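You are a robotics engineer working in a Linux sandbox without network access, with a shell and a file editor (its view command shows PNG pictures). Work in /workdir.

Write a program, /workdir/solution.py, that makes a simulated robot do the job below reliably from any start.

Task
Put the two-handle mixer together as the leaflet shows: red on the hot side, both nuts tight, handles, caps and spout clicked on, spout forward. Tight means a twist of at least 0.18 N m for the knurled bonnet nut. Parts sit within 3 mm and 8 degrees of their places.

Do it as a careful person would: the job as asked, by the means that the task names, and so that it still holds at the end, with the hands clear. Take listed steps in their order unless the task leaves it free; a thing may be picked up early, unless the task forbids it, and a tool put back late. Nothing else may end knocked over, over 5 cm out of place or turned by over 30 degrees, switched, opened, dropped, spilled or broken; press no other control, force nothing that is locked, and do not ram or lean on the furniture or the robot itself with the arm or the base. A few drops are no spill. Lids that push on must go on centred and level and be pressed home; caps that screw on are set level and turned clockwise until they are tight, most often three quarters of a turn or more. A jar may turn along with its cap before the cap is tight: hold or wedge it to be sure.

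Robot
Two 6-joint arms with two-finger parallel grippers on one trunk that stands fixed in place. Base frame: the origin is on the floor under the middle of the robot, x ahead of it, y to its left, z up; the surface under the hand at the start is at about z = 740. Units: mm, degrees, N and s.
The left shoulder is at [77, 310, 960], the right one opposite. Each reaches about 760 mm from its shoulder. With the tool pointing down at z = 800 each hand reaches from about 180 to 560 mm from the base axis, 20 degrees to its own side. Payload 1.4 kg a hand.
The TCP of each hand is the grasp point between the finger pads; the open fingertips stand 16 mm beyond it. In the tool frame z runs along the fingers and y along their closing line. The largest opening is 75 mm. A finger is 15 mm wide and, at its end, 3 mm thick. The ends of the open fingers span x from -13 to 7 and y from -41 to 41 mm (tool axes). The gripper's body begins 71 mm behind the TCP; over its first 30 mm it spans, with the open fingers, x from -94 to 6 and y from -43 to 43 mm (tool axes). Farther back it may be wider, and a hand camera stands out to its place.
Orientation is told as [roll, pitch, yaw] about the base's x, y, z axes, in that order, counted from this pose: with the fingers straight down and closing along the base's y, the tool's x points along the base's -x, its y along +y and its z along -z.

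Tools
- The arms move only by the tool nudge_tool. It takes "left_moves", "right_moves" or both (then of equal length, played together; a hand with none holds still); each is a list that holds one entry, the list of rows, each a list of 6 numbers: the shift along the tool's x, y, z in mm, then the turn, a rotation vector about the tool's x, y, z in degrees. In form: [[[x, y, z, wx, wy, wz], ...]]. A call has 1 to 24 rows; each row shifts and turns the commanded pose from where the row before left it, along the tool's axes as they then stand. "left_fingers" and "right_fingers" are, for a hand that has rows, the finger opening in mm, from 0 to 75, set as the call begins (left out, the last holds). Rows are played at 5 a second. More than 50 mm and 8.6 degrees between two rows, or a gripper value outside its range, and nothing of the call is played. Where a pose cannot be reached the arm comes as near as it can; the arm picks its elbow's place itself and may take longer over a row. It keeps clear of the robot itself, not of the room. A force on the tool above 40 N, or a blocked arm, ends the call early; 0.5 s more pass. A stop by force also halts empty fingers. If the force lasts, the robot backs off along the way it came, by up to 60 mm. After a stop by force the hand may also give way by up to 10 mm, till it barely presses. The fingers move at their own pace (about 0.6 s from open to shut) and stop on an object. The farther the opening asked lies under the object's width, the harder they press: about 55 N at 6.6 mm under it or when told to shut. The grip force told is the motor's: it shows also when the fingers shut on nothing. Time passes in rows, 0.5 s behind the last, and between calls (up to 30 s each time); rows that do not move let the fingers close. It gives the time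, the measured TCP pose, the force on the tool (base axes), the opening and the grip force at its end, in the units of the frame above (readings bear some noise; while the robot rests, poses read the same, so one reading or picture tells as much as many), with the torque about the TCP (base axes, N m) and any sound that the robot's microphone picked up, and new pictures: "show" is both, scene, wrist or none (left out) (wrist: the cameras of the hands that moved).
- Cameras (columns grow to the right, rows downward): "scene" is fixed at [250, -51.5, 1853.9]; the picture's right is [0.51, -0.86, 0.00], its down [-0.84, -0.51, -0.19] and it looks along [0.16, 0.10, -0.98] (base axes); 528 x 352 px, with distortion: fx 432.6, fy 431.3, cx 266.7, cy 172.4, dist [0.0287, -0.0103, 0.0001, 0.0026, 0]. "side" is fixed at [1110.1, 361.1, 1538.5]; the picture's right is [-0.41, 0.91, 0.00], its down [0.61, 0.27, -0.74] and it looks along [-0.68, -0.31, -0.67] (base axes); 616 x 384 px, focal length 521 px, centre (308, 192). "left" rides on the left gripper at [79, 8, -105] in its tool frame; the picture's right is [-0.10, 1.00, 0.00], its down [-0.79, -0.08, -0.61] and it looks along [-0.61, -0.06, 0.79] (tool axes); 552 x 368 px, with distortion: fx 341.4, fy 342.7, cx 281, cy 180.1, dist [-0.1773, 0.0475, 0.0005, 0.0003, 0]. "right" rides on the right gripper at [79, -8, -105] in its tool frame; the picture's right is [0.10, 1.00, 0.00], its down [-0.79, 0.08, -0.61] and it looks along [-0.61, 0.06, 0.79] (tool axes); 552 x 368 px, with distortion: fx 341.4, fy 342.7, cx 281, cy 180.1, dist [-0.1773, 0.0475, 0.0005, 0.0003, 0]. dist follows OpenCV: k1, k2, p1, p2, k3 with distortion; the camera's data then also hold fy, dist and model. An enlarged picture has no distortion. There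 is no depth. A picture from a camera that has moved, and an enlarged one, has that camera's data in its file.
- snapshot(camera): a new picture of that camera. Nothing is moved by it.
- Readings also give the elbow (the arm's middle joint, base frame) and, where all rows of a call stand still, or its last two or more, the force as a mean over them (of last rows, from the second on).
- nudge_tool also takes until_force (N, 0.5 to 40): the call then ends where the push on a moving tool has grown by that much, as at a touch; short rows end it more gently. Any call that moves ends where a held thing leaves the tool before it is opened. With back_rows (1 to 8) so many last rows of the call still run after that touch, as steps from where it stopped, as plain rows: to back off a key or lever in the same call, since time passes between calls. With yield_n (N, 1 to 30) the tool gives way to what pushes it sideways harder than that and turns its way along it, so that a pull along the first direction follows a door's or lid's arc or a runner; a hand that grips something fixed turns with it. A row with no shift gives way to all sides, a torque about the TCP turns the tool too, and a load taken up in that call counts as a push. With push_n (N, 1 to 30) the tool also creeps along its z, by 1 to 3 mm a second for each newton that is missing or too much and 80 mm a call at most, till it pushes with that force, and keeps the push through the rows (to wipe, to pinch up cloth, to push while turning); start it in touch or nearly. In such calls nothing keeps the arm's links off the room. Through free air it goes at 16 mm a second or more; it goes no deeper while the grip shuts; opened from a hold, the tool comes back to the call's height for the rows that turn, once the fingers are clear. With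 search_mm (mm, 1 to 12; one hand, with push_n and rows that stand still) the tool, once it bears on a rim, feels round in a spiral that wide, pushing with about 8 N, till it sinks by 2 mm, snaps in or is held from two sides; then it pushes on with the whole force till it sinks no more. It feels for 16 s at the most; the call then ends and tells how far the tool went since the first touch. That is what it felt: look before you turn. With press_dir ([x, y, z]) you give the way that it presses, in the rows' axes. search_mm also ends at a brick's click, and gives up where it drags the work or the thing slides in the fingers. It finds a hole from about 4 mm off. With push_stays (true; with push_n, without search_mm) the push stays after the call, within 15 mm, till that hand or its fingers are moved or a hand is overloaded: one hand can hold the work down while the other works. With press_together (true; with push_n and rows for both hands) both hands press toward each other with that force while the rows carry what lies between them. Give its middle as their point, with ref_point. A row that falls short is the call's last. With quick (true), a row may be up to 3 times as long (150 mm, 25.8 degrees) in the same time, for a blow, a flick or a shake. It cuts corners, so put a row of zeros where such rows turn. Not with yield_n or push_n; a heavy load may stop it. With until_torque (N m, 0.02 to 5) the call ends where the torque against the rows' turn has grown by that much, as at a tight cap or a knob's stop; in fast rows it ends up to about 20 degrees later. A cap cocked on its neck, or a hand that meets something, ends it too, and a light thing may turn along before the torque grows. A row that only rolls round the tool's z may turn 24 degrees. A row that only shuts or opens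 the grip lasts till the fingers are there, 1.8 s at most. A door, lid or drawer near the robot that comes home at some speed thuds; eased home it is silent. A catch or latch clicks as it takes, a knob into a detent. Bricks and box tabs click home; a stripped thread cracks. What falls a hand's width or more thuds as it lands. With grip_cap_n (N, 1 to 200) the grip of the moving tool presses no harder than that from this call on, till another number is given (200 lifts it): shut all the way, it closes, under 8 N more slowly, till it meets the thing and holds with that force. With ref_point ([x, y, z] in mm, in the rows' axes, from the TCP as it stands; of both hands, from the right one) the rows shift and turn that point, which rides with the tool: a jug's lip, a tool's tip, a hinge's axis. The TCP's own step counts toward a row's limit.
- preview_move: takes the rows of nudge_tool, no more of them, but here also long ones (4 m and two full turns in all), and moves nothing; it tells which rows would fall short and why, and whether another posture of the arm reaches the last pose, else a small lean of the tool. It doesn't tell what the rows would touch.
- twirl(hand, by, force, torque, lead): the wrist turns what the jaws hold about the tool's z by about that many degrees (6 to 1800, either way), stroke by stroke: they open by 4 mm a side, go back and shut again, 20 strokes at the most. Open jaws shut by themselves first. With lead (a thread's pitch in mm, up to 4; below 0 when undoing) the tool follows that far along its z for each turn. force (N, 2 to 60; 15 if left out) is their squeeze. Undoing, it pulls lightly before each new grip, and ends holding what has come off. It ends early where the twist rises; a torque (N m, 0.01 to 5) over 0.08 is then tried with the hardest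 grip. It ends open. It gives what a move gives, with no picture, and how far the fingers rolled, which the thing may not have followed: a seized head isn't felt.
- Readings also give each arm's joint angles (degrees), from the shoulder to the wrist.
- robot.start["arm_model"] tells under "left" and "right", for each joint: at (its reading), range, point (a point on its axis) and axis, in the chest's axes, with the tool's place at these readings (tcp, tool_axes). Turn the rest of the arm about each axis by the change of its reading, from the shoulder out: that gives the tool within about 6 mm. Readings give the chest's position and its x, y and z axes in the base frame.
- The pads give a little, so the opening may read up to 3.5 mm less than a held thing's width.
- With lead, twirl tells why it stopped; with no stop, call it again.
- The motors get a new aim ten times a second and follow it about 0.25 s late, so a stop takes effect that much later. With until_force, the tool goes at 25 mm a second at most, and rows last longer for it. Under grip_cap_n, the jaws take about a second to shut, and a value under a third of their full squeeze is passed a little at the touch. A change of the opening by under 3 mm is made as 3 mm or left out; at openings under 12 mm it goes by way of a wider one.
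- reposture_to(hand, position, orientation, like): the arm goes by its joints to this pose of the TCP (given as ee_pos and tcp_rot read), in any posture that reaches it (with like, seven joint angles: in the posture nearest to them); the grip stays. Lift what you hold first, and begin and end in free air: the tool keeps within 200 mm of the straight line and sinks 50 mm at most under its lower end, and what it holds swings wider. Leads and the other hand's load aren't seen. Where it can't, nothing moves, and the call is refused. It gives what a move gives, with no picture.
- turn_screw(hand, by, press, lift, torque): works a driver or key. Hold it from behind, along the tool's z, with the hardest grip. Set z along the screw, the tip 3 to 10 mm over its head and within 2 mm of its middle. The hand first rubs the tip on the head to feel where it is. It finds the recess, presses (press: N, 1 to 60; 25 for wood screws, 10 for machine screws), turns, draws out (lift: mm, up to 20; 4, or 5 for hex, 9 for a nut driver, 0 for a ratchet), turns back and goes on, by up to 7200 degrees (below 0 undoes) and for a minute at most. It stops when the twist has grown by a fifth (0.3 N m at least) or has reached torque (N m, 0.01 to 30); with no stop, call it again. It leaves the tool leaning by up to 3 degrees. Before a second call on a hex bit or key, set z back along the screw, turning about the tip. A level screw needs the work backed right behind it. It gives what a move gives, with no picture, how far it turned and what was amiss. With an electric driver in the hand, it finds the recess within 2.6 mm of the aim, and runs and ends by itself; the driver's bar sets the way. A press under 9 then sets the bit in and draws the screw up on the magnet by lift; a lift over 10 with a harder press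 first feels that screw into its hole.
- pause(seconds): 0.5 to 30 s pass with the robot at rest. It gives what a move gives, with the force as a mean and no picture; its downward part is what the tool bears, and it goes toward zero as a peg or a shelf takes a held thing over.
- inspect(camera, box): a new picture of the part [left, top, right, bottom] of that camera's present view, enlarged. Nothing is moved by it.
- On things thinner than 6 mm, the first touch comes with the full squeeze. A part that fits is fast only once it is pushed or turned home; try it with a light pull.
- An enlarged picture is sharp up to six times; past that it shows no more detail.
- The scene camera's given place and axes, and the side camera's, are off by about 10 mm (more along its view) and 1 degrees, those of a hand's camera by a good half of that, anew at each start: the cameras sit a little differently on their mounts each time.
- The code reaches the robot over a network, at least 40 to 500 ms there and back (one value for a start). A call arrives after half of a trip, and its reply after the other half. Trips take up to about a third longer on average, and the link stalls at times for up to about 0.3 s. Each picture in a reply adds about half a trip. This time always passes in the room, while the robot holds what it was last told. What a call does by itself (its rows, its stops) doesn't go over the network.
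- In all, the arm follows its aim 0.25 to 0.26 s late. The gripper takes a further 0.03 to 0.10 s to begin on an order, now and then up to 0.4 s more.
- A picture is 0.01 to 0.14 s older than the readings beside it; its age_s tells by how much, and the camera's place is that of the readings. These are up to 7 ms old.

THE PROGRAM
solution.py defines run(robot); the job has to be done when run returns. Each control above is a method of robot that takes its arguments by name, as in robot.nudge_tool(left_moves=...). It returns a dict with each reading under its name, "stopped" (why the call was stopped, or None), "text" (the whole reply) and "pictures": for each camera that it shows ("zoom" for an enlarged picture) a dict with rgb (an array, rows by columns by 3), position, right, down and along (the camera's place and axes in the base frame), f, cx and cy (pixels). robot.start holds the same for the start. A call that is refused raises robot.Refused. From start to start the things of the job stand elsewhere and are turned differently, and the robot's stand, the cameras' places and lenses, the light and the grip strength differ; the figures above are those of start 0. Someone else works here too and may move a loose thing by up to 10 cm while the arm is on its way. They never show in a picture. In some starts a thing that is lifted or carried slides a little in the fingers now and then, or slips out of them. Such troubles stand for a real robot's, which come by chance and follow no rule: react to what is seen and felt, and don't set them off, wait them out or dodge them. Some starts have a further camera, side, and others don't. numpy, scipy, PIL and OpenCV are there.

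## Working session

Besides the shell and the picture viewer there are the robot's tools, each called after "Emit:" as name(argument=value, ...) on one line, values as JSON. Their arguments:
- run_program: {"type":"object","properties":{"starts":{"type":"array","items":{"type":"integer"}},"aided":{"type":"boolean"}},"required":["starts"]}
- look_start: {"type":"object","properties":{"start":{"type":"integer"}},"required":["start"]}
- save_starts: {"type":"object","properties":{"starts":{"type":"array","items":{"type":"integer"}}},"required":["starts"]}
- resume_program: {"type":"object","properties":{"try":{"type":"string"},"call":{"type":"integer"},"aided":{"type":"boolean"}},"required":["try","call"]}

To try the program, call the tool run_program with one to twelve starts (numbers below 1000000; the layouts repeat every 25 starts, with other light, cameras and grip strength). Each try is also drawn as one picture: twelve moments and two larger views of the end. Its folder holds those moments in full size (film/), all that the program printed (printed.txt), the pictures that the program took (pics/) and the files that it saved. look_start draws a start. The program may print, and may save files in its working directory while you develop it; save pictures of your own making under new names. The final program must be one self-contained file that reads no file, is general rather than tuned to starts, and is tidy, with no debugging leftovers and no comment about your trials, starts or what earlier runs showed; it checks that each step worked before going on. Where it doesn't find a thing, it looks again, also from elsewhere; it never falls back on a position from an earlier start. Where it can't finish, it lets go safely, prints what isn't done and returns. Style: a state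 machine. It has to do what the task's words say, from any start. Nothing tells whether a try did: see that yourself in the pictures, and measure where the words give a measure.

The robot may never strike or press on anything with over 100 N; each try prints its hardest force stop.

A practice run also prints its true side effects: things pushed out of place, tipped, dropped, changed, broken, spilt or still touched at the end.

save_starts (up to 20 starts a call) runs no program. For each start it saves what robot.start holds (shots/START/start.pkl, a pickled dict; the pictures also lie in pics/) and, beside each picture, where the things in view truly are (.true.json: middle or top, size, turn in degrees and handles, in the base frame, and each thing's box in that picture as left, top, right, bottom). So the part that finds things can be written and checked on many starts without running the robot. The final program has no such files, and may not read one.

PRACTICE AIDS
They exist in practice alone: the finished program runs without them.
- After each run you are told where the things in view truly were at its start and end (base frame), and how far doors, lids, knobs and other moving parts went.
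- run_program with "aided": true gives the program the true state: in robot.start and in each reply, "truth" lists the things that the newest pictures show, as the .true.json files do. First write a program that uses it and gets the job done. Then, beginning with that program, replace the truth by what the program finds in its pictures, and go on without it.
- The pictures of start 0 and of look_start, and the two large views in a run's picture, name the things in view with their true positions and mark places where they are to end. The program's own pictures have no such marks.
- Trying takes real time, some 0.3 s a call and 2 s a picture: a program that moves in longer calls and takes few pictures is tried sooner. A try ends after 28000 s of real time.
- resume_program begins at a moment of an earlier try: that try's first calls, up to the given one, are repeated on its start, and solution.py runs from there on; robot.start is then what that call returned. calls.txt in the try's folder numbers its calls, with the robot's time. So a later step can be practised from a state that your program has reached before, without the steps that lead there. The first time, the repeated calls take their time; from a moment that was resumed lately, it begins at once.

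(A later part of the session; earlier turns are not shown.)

View /workdir/tmp/a.png

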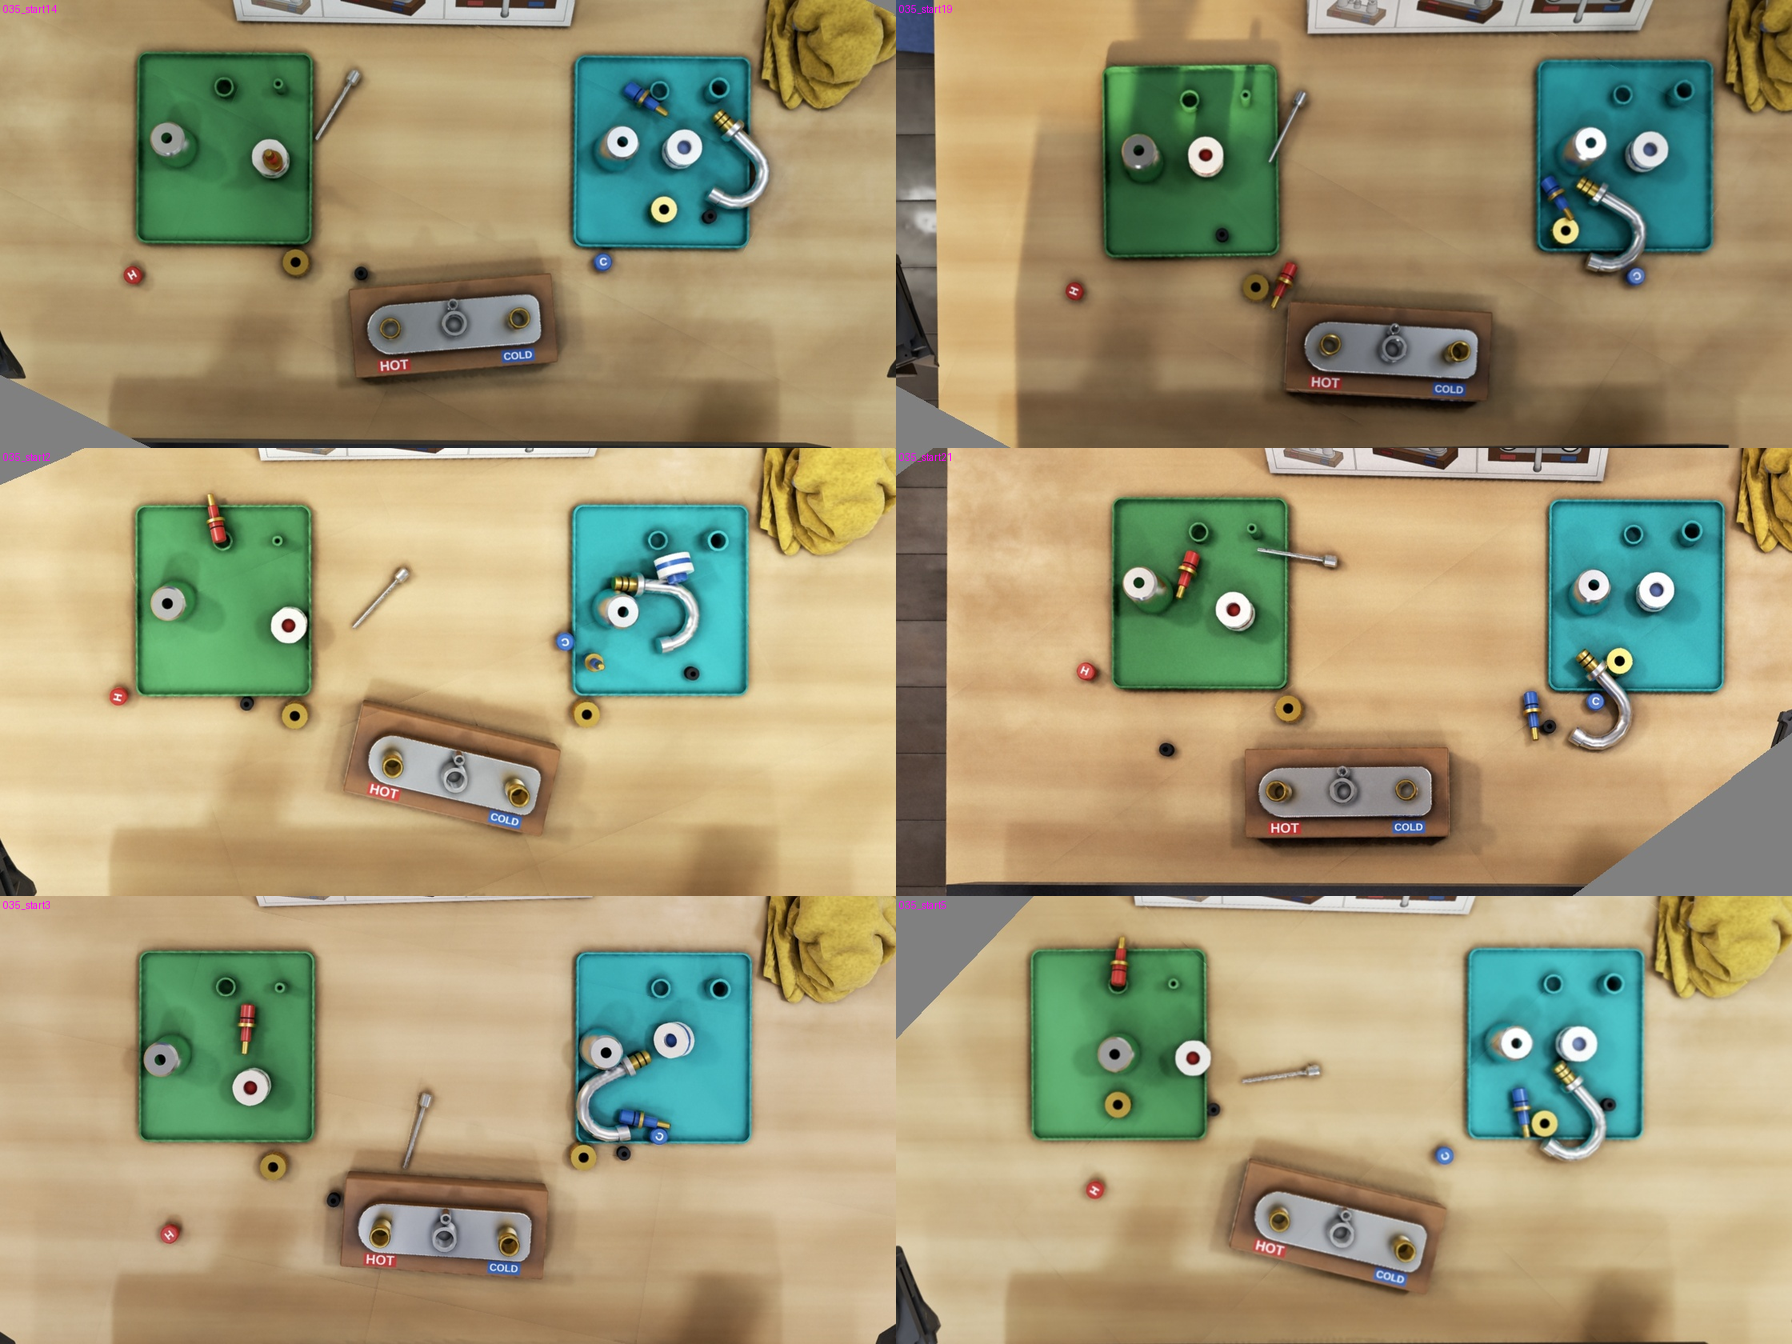

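```bash
cd /workdir; wc -l src/*.py; cat dev/b.sh; cat src/a_geometry.py src/b_shapes.py
```

```text
  158 src/a_geometry.py
  243 src/b_shapes.py
  155 src/c_vision.py
  130 src/d_belief.py
  168 src/e_arm.py
  198 src/f_bench.py
  195 src/g_survey.py
  122 src/h_body.py
  271 src/i_parts.py
  121 src/j_job.py
 1761 total
#!/bin/bash
# dev/b.sh [experiment.py] [run call]   -> development build
cd /workdir; cat src/*.py dev/tail.py > solution.py
[ -n "$1" ] && [ "$1" != "-" ] && cat "$1" >> solution.py
if [ -n "$2" ]; then python3 - "$2" "$3" >> solution.py <<'P'
import sys,base64,zlib
print('CALL0=%s\nCKPT=%r'%(sys.argv[2],base64.b64encode(zlib.compress(open(f'/workdir/runs/{sys.argv[1]}/ck{sys.argv[2]}.pkl','rb').read())).decode()))
P
fi
python3 -c "import ast;ast.parse(open('/workdir/solution.py').read())"
"""Puts the two-handle mixer together in the order of its leaflet.

The arms are soft and their readings are degrees off, so the work goes by sight: edge models of
the parts are fitted to the pictures, and one Kalman filter holds the arms' errors, the cameras'
mounts and the places of all things. The body is first drawn near and turned to face the robot,
where both hands can work on it from above. Units: mm, degrees, N, N m.
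"""
import math
from collections import Counter, defaultdict
from dataclasses import dataclass
from functools import cache, cached_property

import cv2
import numpy as np
from scipy.spatial import ConvexHull
from scipy.spatial.transform import Rotation

TABLE = 740.0
SIDES = {"left": 1, "right": -1}


# ---------------------------------------------------------------- geometry

DOWN = np.diag([-1.0, 1.0, -1.0])
UP = np.array([0.0, 0.0, 1.0])


def rot(vector):
    x, y, z = np.radians(vector)
    angle = math.sqrt(x * x + y * y + z * z) + 1e-12
    K = np.array([[0, -z, y], [z, 0, -x], [-y, x, 0]]) / angle
    return np.eye(3) + math.sin(angle) * K + (1 - math.cos(angle)) * K @ K


def rotvec(R):
    return np.degrees(Rotation.from_matrix(R).as_rotvec())


def pose(R, place):
    T = np.eye(4)
    T[:3, :3], T[:3, 3] = R, place
    return T


def shift(x=0.0, y=0.0, z=0.0):
    return pose(np.eye(3), (x, y, z))


def flat(x, y, z, yaw=0.0):
    return pose(rot((0, 0, yaw)), (x, y, z))


def twist(v):
    return pose(rot(v[3:]), v[:3])


def untwist(T):
    return np.r_[T[:3, 3], rotvec(T[:3, :3])]


def inverse(T):
    return pose(T[:3, :3].T, -T[:3, :3].T @ T[:3, 3])


def apply(T, points):
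    return np.asarray(points, float) @ T[:3, :3].T + T[:3, 3]


def length(v):
    return np.linalg.norm(v, axis=-1)


def unit(v):
    return v / np.maximum(length(v)[..., None], 1e-9)


def wrap(angle):
    return (angle + 180) % 360 - 180


def bearing(v):
    return math.degrees(math.atan2(v[1], v[0]))


def tilt(T):
    return math.degrees(math.acos(np.clip(T[2, 2], -1, 1)))


def aim(yaw, lean):
    """A hand's orientation: fingers down, tipped forward by lean, and turned to face yaw."""
    return rot((0, 0, yaw)) @ rot((0, -lean, 0)) @ DOWN


def between(A, B, step, turn):
    """The poses on the straight way from A to B, without A."""
    move = untwist(inverse(A) @ B)
    count = math.ceil(max(length(move[:3]) / step, length(move[3:]) / turn, 1e-6))
    return [A @ twist(move * (i + 1) / count) for i in range(count)]


class Linkage:
    """One arm's joints as its motors read them."""

    REST = np.array([0, 0, 90, 90, 90, 0.0])
    LOW = np.array([-148, -88, 2, -88, 2, -118.0])
    HIGH = np.array([173, 118, 175, 88, 178, 118.0])
    STIFFNESS = np.radians([80, 80, 80, 10, 10, 10])
    MASSES = np.array([1.4, 1.0, 0.45, 0.4, 0.7])

    def __init__(self, side, height):
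        self.side = side
        self.foot = np.array([60, 300 * side, height])
        self.pivots = self.foot + [[0, 0, 0], [20, 0, 0], [20, 0, 264], [265, 0, 324], [265, 0, 250], [265, 0, 250]]
        self.axes = np.array([[0, 0, -side], [0, 1, 0], [0, 1, 0], [0, 1, 0], [side, 0, 0], [0, 0, side]], float)
        self.tool = pose(DOWN, self.foot + [221, 0, 83.7])

    def forward(self, joints):
        """The tool's pose, and each joint's pivot and axis."""
        T, pivots, axes = np.eye(4), [], []
        for pivot, axis, angle in zip(self.pivots, self.axes, joints - self.REST):
            pivots.append(apply(T, pivot))
            axes.append(T[:3, :3] @ axis)
            R = rot(axis * angle)
            T = T @ pose(R, pivot - R @ pivot)
        return T @ self.tool, np.array(pivots), np.array(axes)

    def solve(self, T):
        """The joints for a pose, and by how much (mm or degrees) they stay inside their limits."""
        R = T[:3, :3]
        wrist = T[:3, 3] - 166.3 * R[:, 2] - 44 * R[:, 0] - self.foot
        swing = bearing(wrist)
        local = rot((0, 0, -swing)) @ R
        sway = math.degrees(math.asin(np.clip(local[1, 2], -1, 1)))
        lean = math.degrees(math.atan2(local[0, 2], -local[2, 2]))
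        out = math.hypot(*wrist[:2]) - 20 - 74 * math.sin(math.radians(lean))
        up = wrist[2] + 74 * math.cos(math.radians(lean))
        upper, fore = 264.0, math.hypot(245, 60)
        spare = upper + fore - math.hypot(out, up)
        span = np.clip(math.hypot(out, up), 20, upper + fore - 1e-6)
        elbow = math.degrees(math.acos((span**2 - upper**2 - fore**2) / (2 * upper * fore))) + bearing((245, 60))
        shoulder = 90 - bearing((out, up)) - math.degrees(math.acos((upper**2 + span**2 - fore**2) / (2 * upper * span)))
        roll = bearing(((rot((0, -lean, 0)) @ rot((sway, 0, 0))).T @ local @ DOWN)[:, 0])
        joints = np.array([-self.side * swing, shoulder, elbow, 180 - lean - shoulder - elbow,
                           90 + self.side * sway, self.side * roll])
        return joints, min(spare, (joints - self.LOW).min(), (self.HIGH - joints).min())

    def weight(self, joints):
        """The torque that the arm's own weight puts on each joint."""
        T, pivots, axes = self.forward(joints)
        middles = np.array([pivots[1:3].mean(0), pivots[2:4].mean(0), pivots[3], pivots[4], apply(T, (-40, 0, -100))])
        moments = np.cross(middles - pivots[:, None], -9.81e-3 * self.MASSES[:, None] * UP)
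        return (np.einsum("jkc,jc->jk", moments, axes) * np.triu(np.ones((6, 5)), -1)).sum(1)

    def jacobian(self, joints, point):
        """Joint torques for each unit of force at a point and of torque."""
        _, pivots, axes = self.forward(joints)
        return np.c_[np.cross(axes, point - pivots) / 1000, axes]


# ---------------------------------------------------------------- shapes


def box(low, high):
    return np.array([(x, y, z) for x in (low[0], high[0]) for y in (low[1], high[1]) for z in (low[2], high[2])], float)


def circle(radius, z=0.0, at=(0, 0), count=16):
    angles = np.linspace(0, 2 * np.pi, count, endpoint=False)
    return np.c_[at[0] + radius * np.cos(angles), at[1] + radius * np.sin(angles), np.full(count, z)]


def rounded(x, y, radii, z):
    """The outline of a rectangle of half sizes x and y with round corners."""
    points = []
    for k, ((sx, sy), r) in enumerate(zip(((1, 1), (-1, 1), (-1, -1), (1, -1)), radii)):
        for angle in np.radians(np.linspace(0, 90, 7) + 90 * k):
            points.append((sx * (x - r) + r * math.cos(angle), sy * (y - r) + r * math.sin(angle), z))
    return points + points[:1]


class Shape:
    """A thing's edges, round sides and solids, in its own frame."""

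    def __init__(self):
        self.edges = np.zeros((0, 7))    # point, direction, trust
        self.sides = np.zeros((0, 8))    # point on the axis, axis, radius, slope
        self.solids = []                 # bounding planes, and the profile of a turned solid
        self.faces = []                  # the triangles of the other solids

    def line(self, points, step=2.0, trust=1.0):
        points = np.array(points, float)
        for a, b in zip(points[:-1], points[1:]):
            count = math.ceil(length(b - a) / step - 1e-6)
            u = (np.arange(count)[:, None] + 0.5) / max(count, 1)
            self.edges = np.r_[self.edges, np.c_[a + u * (b - a), np.tile([*unit(b - a), trust], (count, 1))]]
        return self

    def ring(self, radius, z, at=(0, 0), trust=1.0, frame=np.eye(4)):
        count = int(np.clip(radius * 4, 20, 56))
        points, along = circle(radius, z, at, count), np.cross(UP, circle(1, count=count))
        self.edges = np.r_[self.edges, np.c_[apply(frame, points), along @ frame[:3, :3].T, np.full(count, trust)]]
        return self

    def rings(self, *rings):
        """Rings round the z axis, each as radius, z and perhaps trust."""
        for radius, z, *trust in rings:
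            self.ring(radius, z, (0, 0), *trust)
        return self

    def tube(self, a, b, first, last, step=2.0):
        a, b = np.array(a, float), np.array(b, float)
        count = math.ceil(length(b - a) / step)
        u = (np.arange(count)[:, None] + 0.5) / count
        self.sides = np.r_[self.sides, np.c_[a + u * (b - a), np.tile(unit(b - a), (count, 1)),
                                             first + u * (last - first), np.full(count, (last - first) / length(b - a))]]
        return self

    def hull(self, points, profile=None, pad=0.0):
        hull = ConvexHull(points)
        self.solids.append((np.unique(hull.equations.round(4), axis=0) - (0, 0, 0, pad), profile))
        if profile is None:
            self.faces += list(points[hull.simplices])
        return self

    def turned(self, profile, bore=(0, 0), at=(0, 0), shown=True):
        """A solid of (radius, z) pairs from the bottom up; bore is its hole's radius and floor."""
        profile = np.array(profile, float)
        for (r0, z0), (r1, z1) in zip(profile[:-1], profile[1:]):
            if shown and z1 - z0 > 2.4:
                self.tube((*at, z0), (*at, z1), r0, r1, 1.5 if z1 - z0 < 30 else 3)
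        r = profile[:, 0].max()
        return self.hull(box((at[0] - r, at[1] - r, profile[0, 1]), (at[0] + r, at[1] + r, profile[-1, 1])),
                         (np.array(at), profile, bore))

    @cached_property
    def skin(self):
        """Points all over the solids, about 4 mm apart."""
        points = []
        for a, b, c in self.faces:
            u = np.linspace(0, 1, math.ceil(max(length(b - a), length(c - a), length(c - b)) / 3) + 1)
            u, v = (each[np.add.outer(u, u) < 1.001][:, None] for each in np.meshgrid(u, u))
            points.append(a + u * (b - a) + v * (c - a))
        if points:
            points = np.concatenate(points)
            points = [points[np.unique((points / 5).round(), axis=0, return_index=True)[1]]]
        for at, outer, (bore, _) in (profile for _, profile in self.solids if profile):
            outer = np.r_[outer, [(bore, outer[-1, 1])]]
            for a, b in zip(outer[:-1], outer[1:]):
                for radius, z in np.linspace(a, b, math.ceil(length(b - a) / 4), endpoint=False):
                    points.append(circle(radius, z, at, math.ceil(radius * 1.6)))
        return np.concatenate(points)

    @cached_property
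    def ball(self):
        middle = (self.skin.min(0) + self.skin.max(0)) / 2
        return middle, length(self.skin - middle).max()

    def contour(self, eye):
        """Edge points, their directions and trust, with the round sides' outlines as seen from eye."""
        centre, axis, radius, slope = self.sides[:, :3], self.sides[:, 3:6], self.sides[:, 6:7], self.sides[:, 7:]
        height = ((eye - centre) * axis).sum(1, keepdims=True)
        toward = eye - centre - height * axis
        cos = np.clip((radius + slope * height) / (length(toward)[:, None] + 1e-9), -1, 1)
        toward = unit(toward)
        lines = [self.edges]
        for sign in (1, -1):
            out = cos * toward + sign * np.sqrt(1 - cos * cos) * np.cross(axis, toward)
            lines.append(np.c_[centre + radius * out, unit(axis + slope * out), np.abs(cos) < 0.98])
        lines = np.concatenate(lines)
        return lines[:, :3], lines[:, 3:6], lines[:, 6]

    def hides(self, points, eye, inset=0.35):
        """Which points the solids, shrunk by inset, cover from eye."""
        rays, hidden = eye - points, np.zeros(len(points), bool)
        for planes, profile in self.solids:
            rate = rays @ planes[:, :3].T
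            rate[np.abs(rate) < 1e-9] = 1e-9
            cross = -(points @ planes[:, :3].T + planes[:, 3] + inset) / rate
            enter, leave = np.where(rate < 0, cross, 0).max(1).clip(0), np.where(rate > 0, cross, 1).min(1)
            hit = np.nonzero((enter < leave) & ~hidden)[0]
            if profile is not None and len(hit):
                at, outer, (bore, floor) = profile
                steps = enter[hit, None] + (leave - enter)[hit, None] * np.linspace(0, 1, 40) ** 1.5
                way = points[hit, None] + rays[hit, None] * steps[..., None]
                r, z = length(way[..., :2] - at), way[..., 2]
                wall = np.minimum(*(np.interp(z + d, outer[:, 1], outer[:, 0]) for d in (-inset, inset)))
                hit = hit[((r < wall - inset) & ((r > bore + inset) | (z < floor - inset) | (bore == 0))).any(1)]
            hidden[hit] = True
        return hidden

    def distance(self, points):
        """How far each point lies outside the solids (never more than it truly does)."""
        least = np.full(len(points), np.inf)
        for planes, profile in self.solids:
            if profile is None:
                gap = (points @ planes[:, :3].T + planes[:, 3]).max(1)
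            else:
                at, outer, _ = profile
                beside = length(points[:, :2] - at)[:, None] - np.maximum(outer[:-1, 0], outer[1:, 0])
                beyond = np.maximum(points[:, 2:] - outer[1:, 1], outer[:-1, 1] - points[:, 2:])
                gap = (np.hypot(beside.clip(0), beyond.clip(0)) + np.maximum(beside, beyond).clip(None, 0)).min(1)
            least = np.minimum(least, gap)
        return least


WELLS = {"hot": (-76, 0), "cold": (76, 0)}
GUIDE = (0, 23)
TRAY_FLOOR = 3.7
SOCKETS = {"green": {"hot cartridge": (0, 75), "rod": (70, 75)},
           "teal": {"cold cartridge": (-5, 75), "spout": (65, 75)}}


def body_shape():
    shape = Shape().hull(box((-124.5, -54.5, 0), (124.5, 54.5, 35.5)))
    shape.line(rounded(124.8, 54.6, [0] * 4, 35.3), 8, 0.15)
    shape.line(rounded(105, 29.9, (12, 29.9, 29.9, 12), 49.5), 5, 0.15)
    shape.hull(np.array(rounded(105, 29.5, (12, 29, 29, 12), 38)[::3] + rounded(105, 29.5, (12, 29, 29, 12), 49.5)[::3]))
    for at in WELLS.values():
        x0, x1 = at[0] - 20.1, at[0] + 20.1
        shape.line([(x0, -50.4, 37.6), (x1, -50.4, 37.6), (x1, -35.1, 37.6), (x0, -35.1, 37.6), (x0, -50.4, 37.6)], 4)
        shape.line([(x0, -55.9, 12.9), (x1, -55.9, 12.9), (x1, -55.9, 27.4), (x0, -55.9, 27.4), (x0, -55.9, 12.9)], 5, 0.5)
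        shape.turned([(11.8, 51), (11.8, 72), (12.2, 73), (12.2, 85)], (9, 55), at)
        shape.ring(8.5, 84, at).ring(11.3, 86, at).ring(11.8, 51, at, 0.3)
    shape.turned([(14.9, 51), (14.9, 75.5)], (9.5, 55)).ring(9.06, 75.5).ring(14, 76.5).ring(14.9, 51, trust=0.3)
    return shape.turned([(6.2, 51), (6.2, 72.5)], (4, 55), GUIDE).ring(6.2, 72.5, GUIDE).ring(4.3, 72.9, GUIDE)


@cache
def tray_shape(colour):
    shape = Shape()
    shape.line(rounded(110, 120, [10] * 4, 0.5), 8, 0.3).line(rounded(109, 119, [9] * 4, 9), 8, 0.3)
    for sign in (-1, 1):
        shape.hull(box((-109, sign * 116, 0), (109, sign * 119.5, 9.5)))
        shape.hull(box((sign * 106, -119, 0), (sign * 109.5, 119, 9.5)))
    for name, at in SOCKETS[colour].items():
        radius, top = {"rod": (5.5, 28), "spout": (12.3, 26)}.get(name, (11.5, 11))
        shape.turned([(radius, TRAY_FLOOR), (radius, top)], (radius - 2.5, TRAY_FLOOR), at, shown=False)
    return shape


def spout_shape():
    shape = Shape().turned([(8.9, 0), (8.9, 25), (15.05, 25), (15.05, 32.2), (11.9, 35.1), (8.1, 35.1), (8.1, 68.6)])
    shape.rings((15.05, 25), (15.05, 32.2), (8.4, 0, 0.3), *((8.9, z, 0.3) for z in (6.2, 8.2, 14.2, 16.2)))
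    frames = [shift(y=-35.9, z=68.6) @ twist((0, 0, 0, angle, 0, 0)) @ shift(y=35.9) for angle in np.linspace(0, 167, 13)]
    for a, b in zip(frames[:-1], frames[1:]):
        shape.tube(a[:3, 3], b[:3, 3], 8.1, 8.1, 4)
    for a, b in zip(frames[:-2:2], frames[2::2]):
        shape.hull(np.r_[apply(a, circle(7.9, count=8)), apply(b, circle(7.9, count=8))])
    end = frames[-1] @ twist((0, 0, -0.7, -1.2, 0, 0))
    shape.tube(end[:3, 3], apply(end, (0, 0, 13.8)), 10.25, 10.25).ring(10.25, 0, frame=end).ring(10.25, 13.8, frame=end)
    return shape.hull(apply(end, np.r_[circle(10.2, count=10), circle(10.2, 13.8, count=10)]))


FINGER = ([(6, 0, 16), (6, 2.8, 16), (-5.7, 0, 16), (-5.7, 2, 16), (6, 0, -11), (6, 7.6, -11), (-29, 1, -11)],
          [(6, 0, -11), (6, 7.6, -11), (-29, 1, -11), (6, 2, -75), (6, 28, -75), (6, 28, -58), (-80, 4, -75), (-75, 4, -58)])


@cache
def finger_shape(gap):
    """The fingers as their own camera sees them."""
    shape = Shape()
    for sign in (-1, 1):
        def finger(*points):
            return (np.array(points) + (0, gap / 2, 0)) * (1, sign, 1)
        shape.line(finger((6, 3, 15), (6, 7.6, -11.2), (6, 22.2, -46.4)), 3)
        shape.line(finger((6, 2.4, 16), (6, 0, 16)), 0.6)
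        shape.line(finger((5, 0, 16), (-5.7, 0, 16), (-23.8, 0.3, -5), (-50, 2.3, -33)), 2.5)
        shape.hull(finger(*FINGER[0])).hull(finger(*FINGER[1]))
    return shape.hull(box((-94, -43, -101), (6, 43, -68)))


@cache
def hand_shape(gap, side):
    """The room that a hand and its camera need."""
    shape = Shape()
    for sign in (-1, 1):
        for pad, points in zip((0, 2), FINGER):
            shape.hull((np.array(points) + (0, gap / 2, 0)) * (1, sign, 1), pad=pad)
    shape.hull(box((-94, -43, -101), (6, 43, -68)), pad=6).hull(box((-94, -45, -200), (20, 45, -101)), pad=6)
    return shape.hull(box((20, 8 * side - 15, -130), (100, 8 * side + 15, -95)), pad=6)


BODY = body_shape()
SHAPES = {
    "seat": Shape().turned([(8.1, 0), (8.1, 9.3), (7.5, 10)], (3.2, 0)).rings((7.7, 9.7), (8, 0.5), (3.2, 10, 0.3)),
    "cartridge": Shape()
    .turned([(8.2, 0), (8.2, 23.4), (11.45, 23.4), (11.45, 27.2), (5.75, 27.2), (5.75, 46.2), (3.95, 46.2), (3.95, 61.5)])
    .rings((8.1, 1.2), (8.2, 15.85), (8.2, 17.7), (11.45, 23.4), (11.3, 27.2), (5.75, 27.6, 0.3), (3.95, 46.8), (3.05, 61.5)),
    "nut": Shape().turned([(16.25, 0), (16.25, 16.2), (15.65, 16.9)], (6.5, 0)).rings((15.65, 16.9), (6.55, 16.9), (16.25, 0.5, 0.3)),
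    "bell": Shape().turned([(24.9, 0), (20.9, 45.4), (18.2, 48.85)], (6.6, 0))
    .rings((18.2, 48.85), (6.6, 48.85), (20.9, 45.4, 0.3), (24.85, 0.6, 0.3)),
    "handle": Shape()
    .turned([(11.6, 0), (11.6, 8.2), (21.6, 8.2), (21.6, 17.3), (20.35, 17.3), (20.35, 24.1), (21.6, 24.1), (21.6, 30.3), (21.25, 30.9)],
            (8.45, 23.9))
    .rings((21.25, 30.9), (9.7, 30.9), (8.45, 23.9), (20.35, 17.3), (21.6, 24.1, 0.3), (21.6, 8.2, 0.3), (11.6, 0.4, 0.3)),
    "cap": Shape().turned([(8.2, 0), (8.2, 7), (10.9, 7), (10.9, 14.45), (9.45, 16.05)])
    .rings((10.9, 7), (10.9, 14.45), (9.45, 16.05, 0.3), (8.1, 1, 0.3)),
    "spout": spout_shape(),
    "rod": Shape().turned([(2.35, 0), (2.35, 80.7), (6.8, 85), (6.8, 98.1), (4.95, 100)])
    .rings((2.3, 0.2), (6.8, 85, 0.5), (6.8, 98.1), (4.95, 100)),
}
```

```bash
cd /workdir; cat src/c_vision.py src/d_belief.py
```

```text
# ---------------------------------------------------------------- fitting shapes to pictures


def sample(image, pixels):
    pixels = pixels.astype(np.float32)
    return cv2.remap(image, pixels[..., 0], pixels[..., 1], cv2.INTER_LINEAR)


def edge_grain(image):
    """The way the edges run at each pixel, as cosine and sine of twice their angle."""
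    gx, gy = (cv2.Sobel(image, cv2.CV_32F, *order, scale=1 / 8) for order in ((1, 0), (0, 1)))
    xx, yy, xy = (gx * gx).sum(2), (gy * gy).sum(2), (gx * gy).sum(2)
    peak = cv2.dilate(xx + yy, np.ones((3, 3))) + 25
    return np.dstack([(xx - yy) / peak, 2 * xy / peak])


class Picture:
    def __init__(self, data, camera):
        self.camera = camera
        self.image = cv2.GaussianBlur(np.asarray(data["rgb"], np.float32), (0, 0), 0.7)
        self.size = np.array(self.image.shape[1::-1])
        self.focal = np.array([data["f"], data.get("fy", data["f"])])
        self.centre = np.array([data["cx"], data["cy"]])
        self.lens = np.array(data.get("dist", np.zeros(5)), float)
        self.grains = {}

    def project(self, points):
        """The pixels of points given in the camera's frame."""
        ray = points[..., :2] / np.maximum(points[..., 2:], 1.0)
        ray = ray / np.maximum(1, length(ray)[..., None] / 1.5)
        x, y = ray[..., 0], ray[..., 1]
        r2, (k1, k2, p1, p2, _) = x * x + y * y, self.lens
        scale = 1 + k1 * r2 + k2 * r2 * r2
        bent = np.stack([x * scale + 2 * p1 * x * y + p2 * (r2 + 2 * x * x),
                         y * scale + p1 * (r2 + 2 * y * y) + 2 * p2 * x * y], -1)
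        return bent * self.focal + self.centre

    def shows(self, points, border=3):
        pixels = self.project(points)
        return (points[..., 2] > 20) & (pixels > border).all(-1) & (pixels < self.size - 1 - border).all(-1)

    def grain(self, blur):
        if not self.grains:
            self.grains[0] = edge_grain(self.image)
        if blur not in self.grains:
            self.grains[blur] = cv2.GaussianBlur(self.grains[0], (0, 0), blur) * math.hypot(1, blur)
        return self.grains[blur]


class Outline:
    """What a picture should show of a shape at pose T (in the camera's frame), behind the blockers."""

    def __init__(self, picture, shape, T, blockers):
        eye = inverse(T)[:3, 3]
        points, along, trust = shape.contour(eye)
        seen = picture.shows(apply(T, points)) & (trust > 0)
        seen[seen] = ~shape.hides(points[seen], eye)
        for other, place in blockers:
            back = inverse(place)
            seen[seen] = ~other.hides(apply(back @ T, points[seen]), back[:3, 3], -0.4)
        self.points, self.trust = points[seen], trust[seen]
        spots = apply(T, self.points)
        self.pixels = picture.project(spots)
        way = unit(picture.project(apply(T, self.points + 0.1 * along[seen])) - self.pixels)
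        self.normals = np.c_[-way[:, 1], way[:, 0]]
        self.grain = np.c_[self.normals[:, 0] ** 2 - self.normals[:, 1] ** 2, 2 * self.normals.prod(1)]
        motions = np.concatenate([np.tile(np.eye(3), (len(spots), 1, 1)), np.radians(np.cross(np.eye(3), self.points[:, None]))], 1)
        self.flow = (picture.project(spots[:, None] + 0.01 * motions @ T[:3, :3].T) - self.pixels[:, None]) * 100
        self.enough = len(spots) >= 14

    def agreement(self, picture, count):
        """How well the picture's edges run along the outline, which gains nothing by shrinking below count points."""
        if not self.enough:
            return 0.0
        return float((sample(picture.grain(0), self.pixels[None])[0] * self.grain).sum() / max(len(self.points), 0.9 * count))


@dataclass
class Fit:
    T: np.ndarray          # the thing in the camera's frame
    weight: np.ndarray     # how firmly the edges fix each small motion of it
    pull: np.ndarray       # which way they would still draw it
    score: float

    def doubt(self, shape, picture):
        """The errors that tenths of a millimetre in the shape's sizes cause, mostly in distance and in tilt toward the camera."""
        middle, radius = shape.ball
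        sight = middle - inverse(self.T)[:3, 3]
        axes = np.linalg.svd(sight[None])[2][1:] * 0.6 / radius
        errors = np.r_[[[*(0.2 * sight / radius), 0, 0, 0]], np.c_[np.cross(middle, axes), np.degrees(axes)]]
        return errors.T @ errors + np.eye(6) * max(0.08, 0.25 * length(sight) / picture.focal[0]) ** 2


def refine(picture, shape, T, expected, firmness, blockers, count):
    """Draws a pose onto the nearest edges, held by the expected pose, in which count edge points show."""
    for reach in (3, 2, 2):
        outline = Outline(picture, shape, T, blockers)
        if not outline.enough:
            return Fit(T, np.zeros((6, 6)), np.zeros(6), 0.0)
        steps = np.arange(-reach - 1, reach + 1.1, 0.5)
        colours = sample(picture.image, outline.pixels[:, None] + outline.normals[:, None] * steps[:, None])
        change = length(colours[:, 2:] - colours[:, :-2])
        before, here, after = change[:, :-2], change[:, 1:-1], change[:, 2:]
        offsets = steps[2:-2] + 0.25 * (before - after) / np.minimum(before - 2 * here + after, -1e-3)
        strength = ((here >= before) & (here > after)) * here**3 / (here**2 + 64) / (here.max(1, keepdims=True) + 1e-3)
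        A = np.einsum("nkc,nc->nk", outline.flow, outline.normals)
        move, rows, home = np.zeros(6), np.arange(len(A)), untwist(inverse(T) @ expected)
        for width in (0.6 * reach, 0.4 * reach, 0.3 * reach, 0.5):
            weights = strength / (1 + ((offsets - (A @ move)[:, None]) / width) ** 2) ** 2
            best = weights.argmax(1)
            weights = weights[rows, best] * outline.trust
            weight, pull = A.T @ (A * weights[:, None]), A.T @ (weights * offsets[rows, best])
            move = np.linalg.solve(weight + firmness, pull + firmness @ home)
        T = T @ twist(move)
    return Fit(T, weight, pull - weight @ move, Outline(picture, shape, T, blockers).agreement(picture, count))


def locate(picture, shape, expected, spread, blockers=(), count=1200):
    """The pose that best explains the picture's edges, searched within the covariance spread."""
    outline = Outline(picture, shape, expected, blockers)
    if not outline.enough:
        return Fit(expected, np.zeros((6, 6)), np.zeros(6), 0.0)
    rng, firmness = np.random.default_rng(0), np.linalg.inv(spread)
    some = rng.permutation(len(outline.points))[:220]
    points, grain = outline.points[some].astype(np.float32), outline.grain[some].astype(np.float32)
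    root = np.linalg.cholesky(spread)
    flow = np.swapaxes(outline.flow[some], 1, 2).reshape(-1, 6) @ root
    values, axes = np.linalg.eigh(flow.T @ flow / len(some))
    pixels, root = np.sqrt(np.maximum(values, 1e-9)), root @ axes
    guesses, span = np.r_[np.zeros((1, 6)), rng.normal(size=(count, 6)) * 1.2], pixels.max() / 4
    while True:
        moves = guesses @ root.T
        turns = expected[:3, :3] @ Rotation.from_rotvec(np.radians(moves[:, 3:])).as_matrix()
        spots = points @ np.swapaxes(turns, 1, 2).astype(np.float32) + apply(expected, moves[:, :3])[:, None].astype(np.float32)
        blur = max(b for b in (0, 1, 2, 3, 4, 6) if b <= span * 0.8)
        scores = (sample(picture.grain(blur), picture.project(spots)) * grain).sum(2).mean(1) - 0.004 * (guesses**2).sum(1)
        best = []
        for i in np.argsort(-scores)[:300]:
            if len(best) < 24 and (not best or length((guesses[best] - guesses[i]) * pixels).min() > max(span * 0.7, 1.5)):
                best.append(i)
        guesses = guesses[best]
        if span < 1:
            break
        parents = guesses[(rng.random(count) ** 2 * len(best)).astype(int)]
        guesses = np.r_[guesses, parents + rng.normal(size=(count, 6)) * np.minimum(span / pixels, 0.6)]
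        span *= 0.6

    def worth(fit):
        off = untwist(inverse(expected) @ fit.T)
        return fit.score - 0.004 * off @ firmness @ off

    starts = [expected] + [expected @ twist(root @ guess) for guess in guesses[:3]]
    return max((refine(picture, shape, T, expected, firmness, blockers, len(outline.points)) for T in starts), key=worth)


# ---------------------------------------------------------------- what is known, and how well


def about(point, sigmas):
    """The covariance of a pose that errs by sigmas at some point of it."""
    lever = np.eye(6)
    lever[:3, 3:] = np.radians(np.cross(np.eye(3), point))
    return lever @ np.diag(np.square(sigmas)) @ lever.T


class Belief:
    """A Kalman filter over the small errors of all frames."""

    def __init__(self):
        self.mean, self.cov = np.zeros(0), np.zeros((0, 0))

    def add(self, sigmas):
        slots = np.arange(len(sigmas)) + len(self.mean)
        self.mean, self.cov = np.r_[self.mean, np.zeros(len(sigmas))], np.pad(self.cov, (0, len(sigmas)))
        self.loosen(slots, sigmas)
        return slots

    def loosen(self, slots, errors):
        """Adds errors, given as standard deviations or as a covariance."""
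        self.cov[np.ix_(slots, slots)] += errors if np.ndim(errors) == 2 else np.diag(np.square(errors))

    def save(self):
        return self.mean.copy(), self.cov.copy()

    def restore(self, saved):
        self.mean, self.cov = saved[0].copy(), saved[1].copy()

    def fade(self, slots, keep, sigmas):
        """Lets errors be partly forgotten and drawn anew."""
        self.mean[slots] *= keep
        self.cov[slots] *= np.reshape(keep, (-1, 1))
        self.cov[:, slots] *= keep
        self.loosen(slots, np.sqrt(1 - np.square(keep)) * sigmas)

    def relation(self, a, b, state=None):
        """Frame b as seen from frame a (None: the room), and how that changes with the state."""
        state = self.mean if state is None else state
        A, B = np.eye(4) if a is None else a.at(state), b.at(state)
        T = inverse(A) @ B
        slope = np.zeros((6, len(state)))
        of_a, of_b = set() if a is None else a.depends(), b.depends()
        for slot in of_a ^ of_b:
            nudged = state.copy()
            nudged[slot] += 0.01
            D = inverse(T) @ (inverse(a.at(nudged)) @ B if slot in of_a else inverse(A) @ b.at(nudged))
            slope[:, slot] = np.r_[D[:3, 3], np.degrees([D[2, 1] - D[1, 2], D[0, 2] - D[2, 0], D[1, 0] - D[0, 1]]) / 2] * 100
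        return T, slope

    def spread(self, a, b):
        T, slope = self.relation(a, b)
        return T, slope @ self.cov @ slope.T

    def surprise(self, a, b, fit, doubt):
        """The squared distance, in standard deviations, of a fit from what was believed."""
        T, spread = self.spread(a, b)
        spread = spread + doubt
        pull = fit.pull - fit.weight @ untwist(inverse(fit.T) @ T)
        move = np.linalg.solve(fit.weight + np.linalg.inv(spread), pull)
        return float(move @ np.linalg.solve(spread, move))

    def update(self, a, b, fit, doubt):
        soften = np.linalg.inv(np.eye(6) + fit.weight @ doubt)
        weight, pull, state = soften @ fit.weight, soften @ fit.pull, self.mean
        for _ in range(4):
            T, slope = self.relation(a, b, state)
            off = untwist(inverse(fit.T) @ T) - slope @ (state - self.mean)
            gain = self.cov @ slope.T @ np.linalg.inv(np.eye(6) + weight @ slope @ self.cov @ slope.T)
            last, state = state, self.mean + gain @ (pull - weight @ off)
            if np.abs(state - last).max() < 0.5:
                break
        self.mean = state
        self.cov = self.cov - gain @ weight @ slope @ self.cov
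        self.cov = (self.cov + self.cov.T) / 2


class Frame:
    """A pose that rides on a parent frame (None: the room), with six errors in the belief."""

    def __init__(self, belief, parent, base, sigmas):
        self.belief, self.parent, self.base = belief, parent, base
        self.slots = belief.add(sigmas)

    def at(self, state):
        local = self.base @ twist(state[self.slots])
        return local if self.parent is None else self.parent.at(state) @ local

    def depends(self):
        return set(self.slots) | (set() if self.parent is None else self.parent.depends())

    @property
    def T(self):
        return self.at(self.belief.mean)

    @property
    def local(self):
        return self.base @ twist(self.belief.mean[self.slots])

    def put(self, parent, base, errors):
        """Forgets the old pose."""
        self.parent, self.base = parent, base
        self.belief.fade(self.slots, np.zeros(6), np.zeros(6))
        self.loosen(errors)

    def loosen(self, errors):
        self.belief.loosen(self.slots, errors)

    def hand_over(self, parent, sigmas):
        """Makes the frame ride on another parent from where it is now."""
        belief = self.belief
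        self.base, slope = belief.relation(parent, self)
        change = np.eye(len(belief.mean))
        change[self.slots] = slope
        self.parent, belief.mean[self.slots], belief.cov = parent, 0, change @ belief.cov @ change.T
        self.loosen(sigmas)


class Thing(Frame):
    def __init__(self, belief, name, shape, base, sigmas):
        super().__init__(belief, None, base, sigmas)
        self.name, self.shape = name, shape

    @property
    def skin(self):
        return apply(self.T, self.shape.skin)
```

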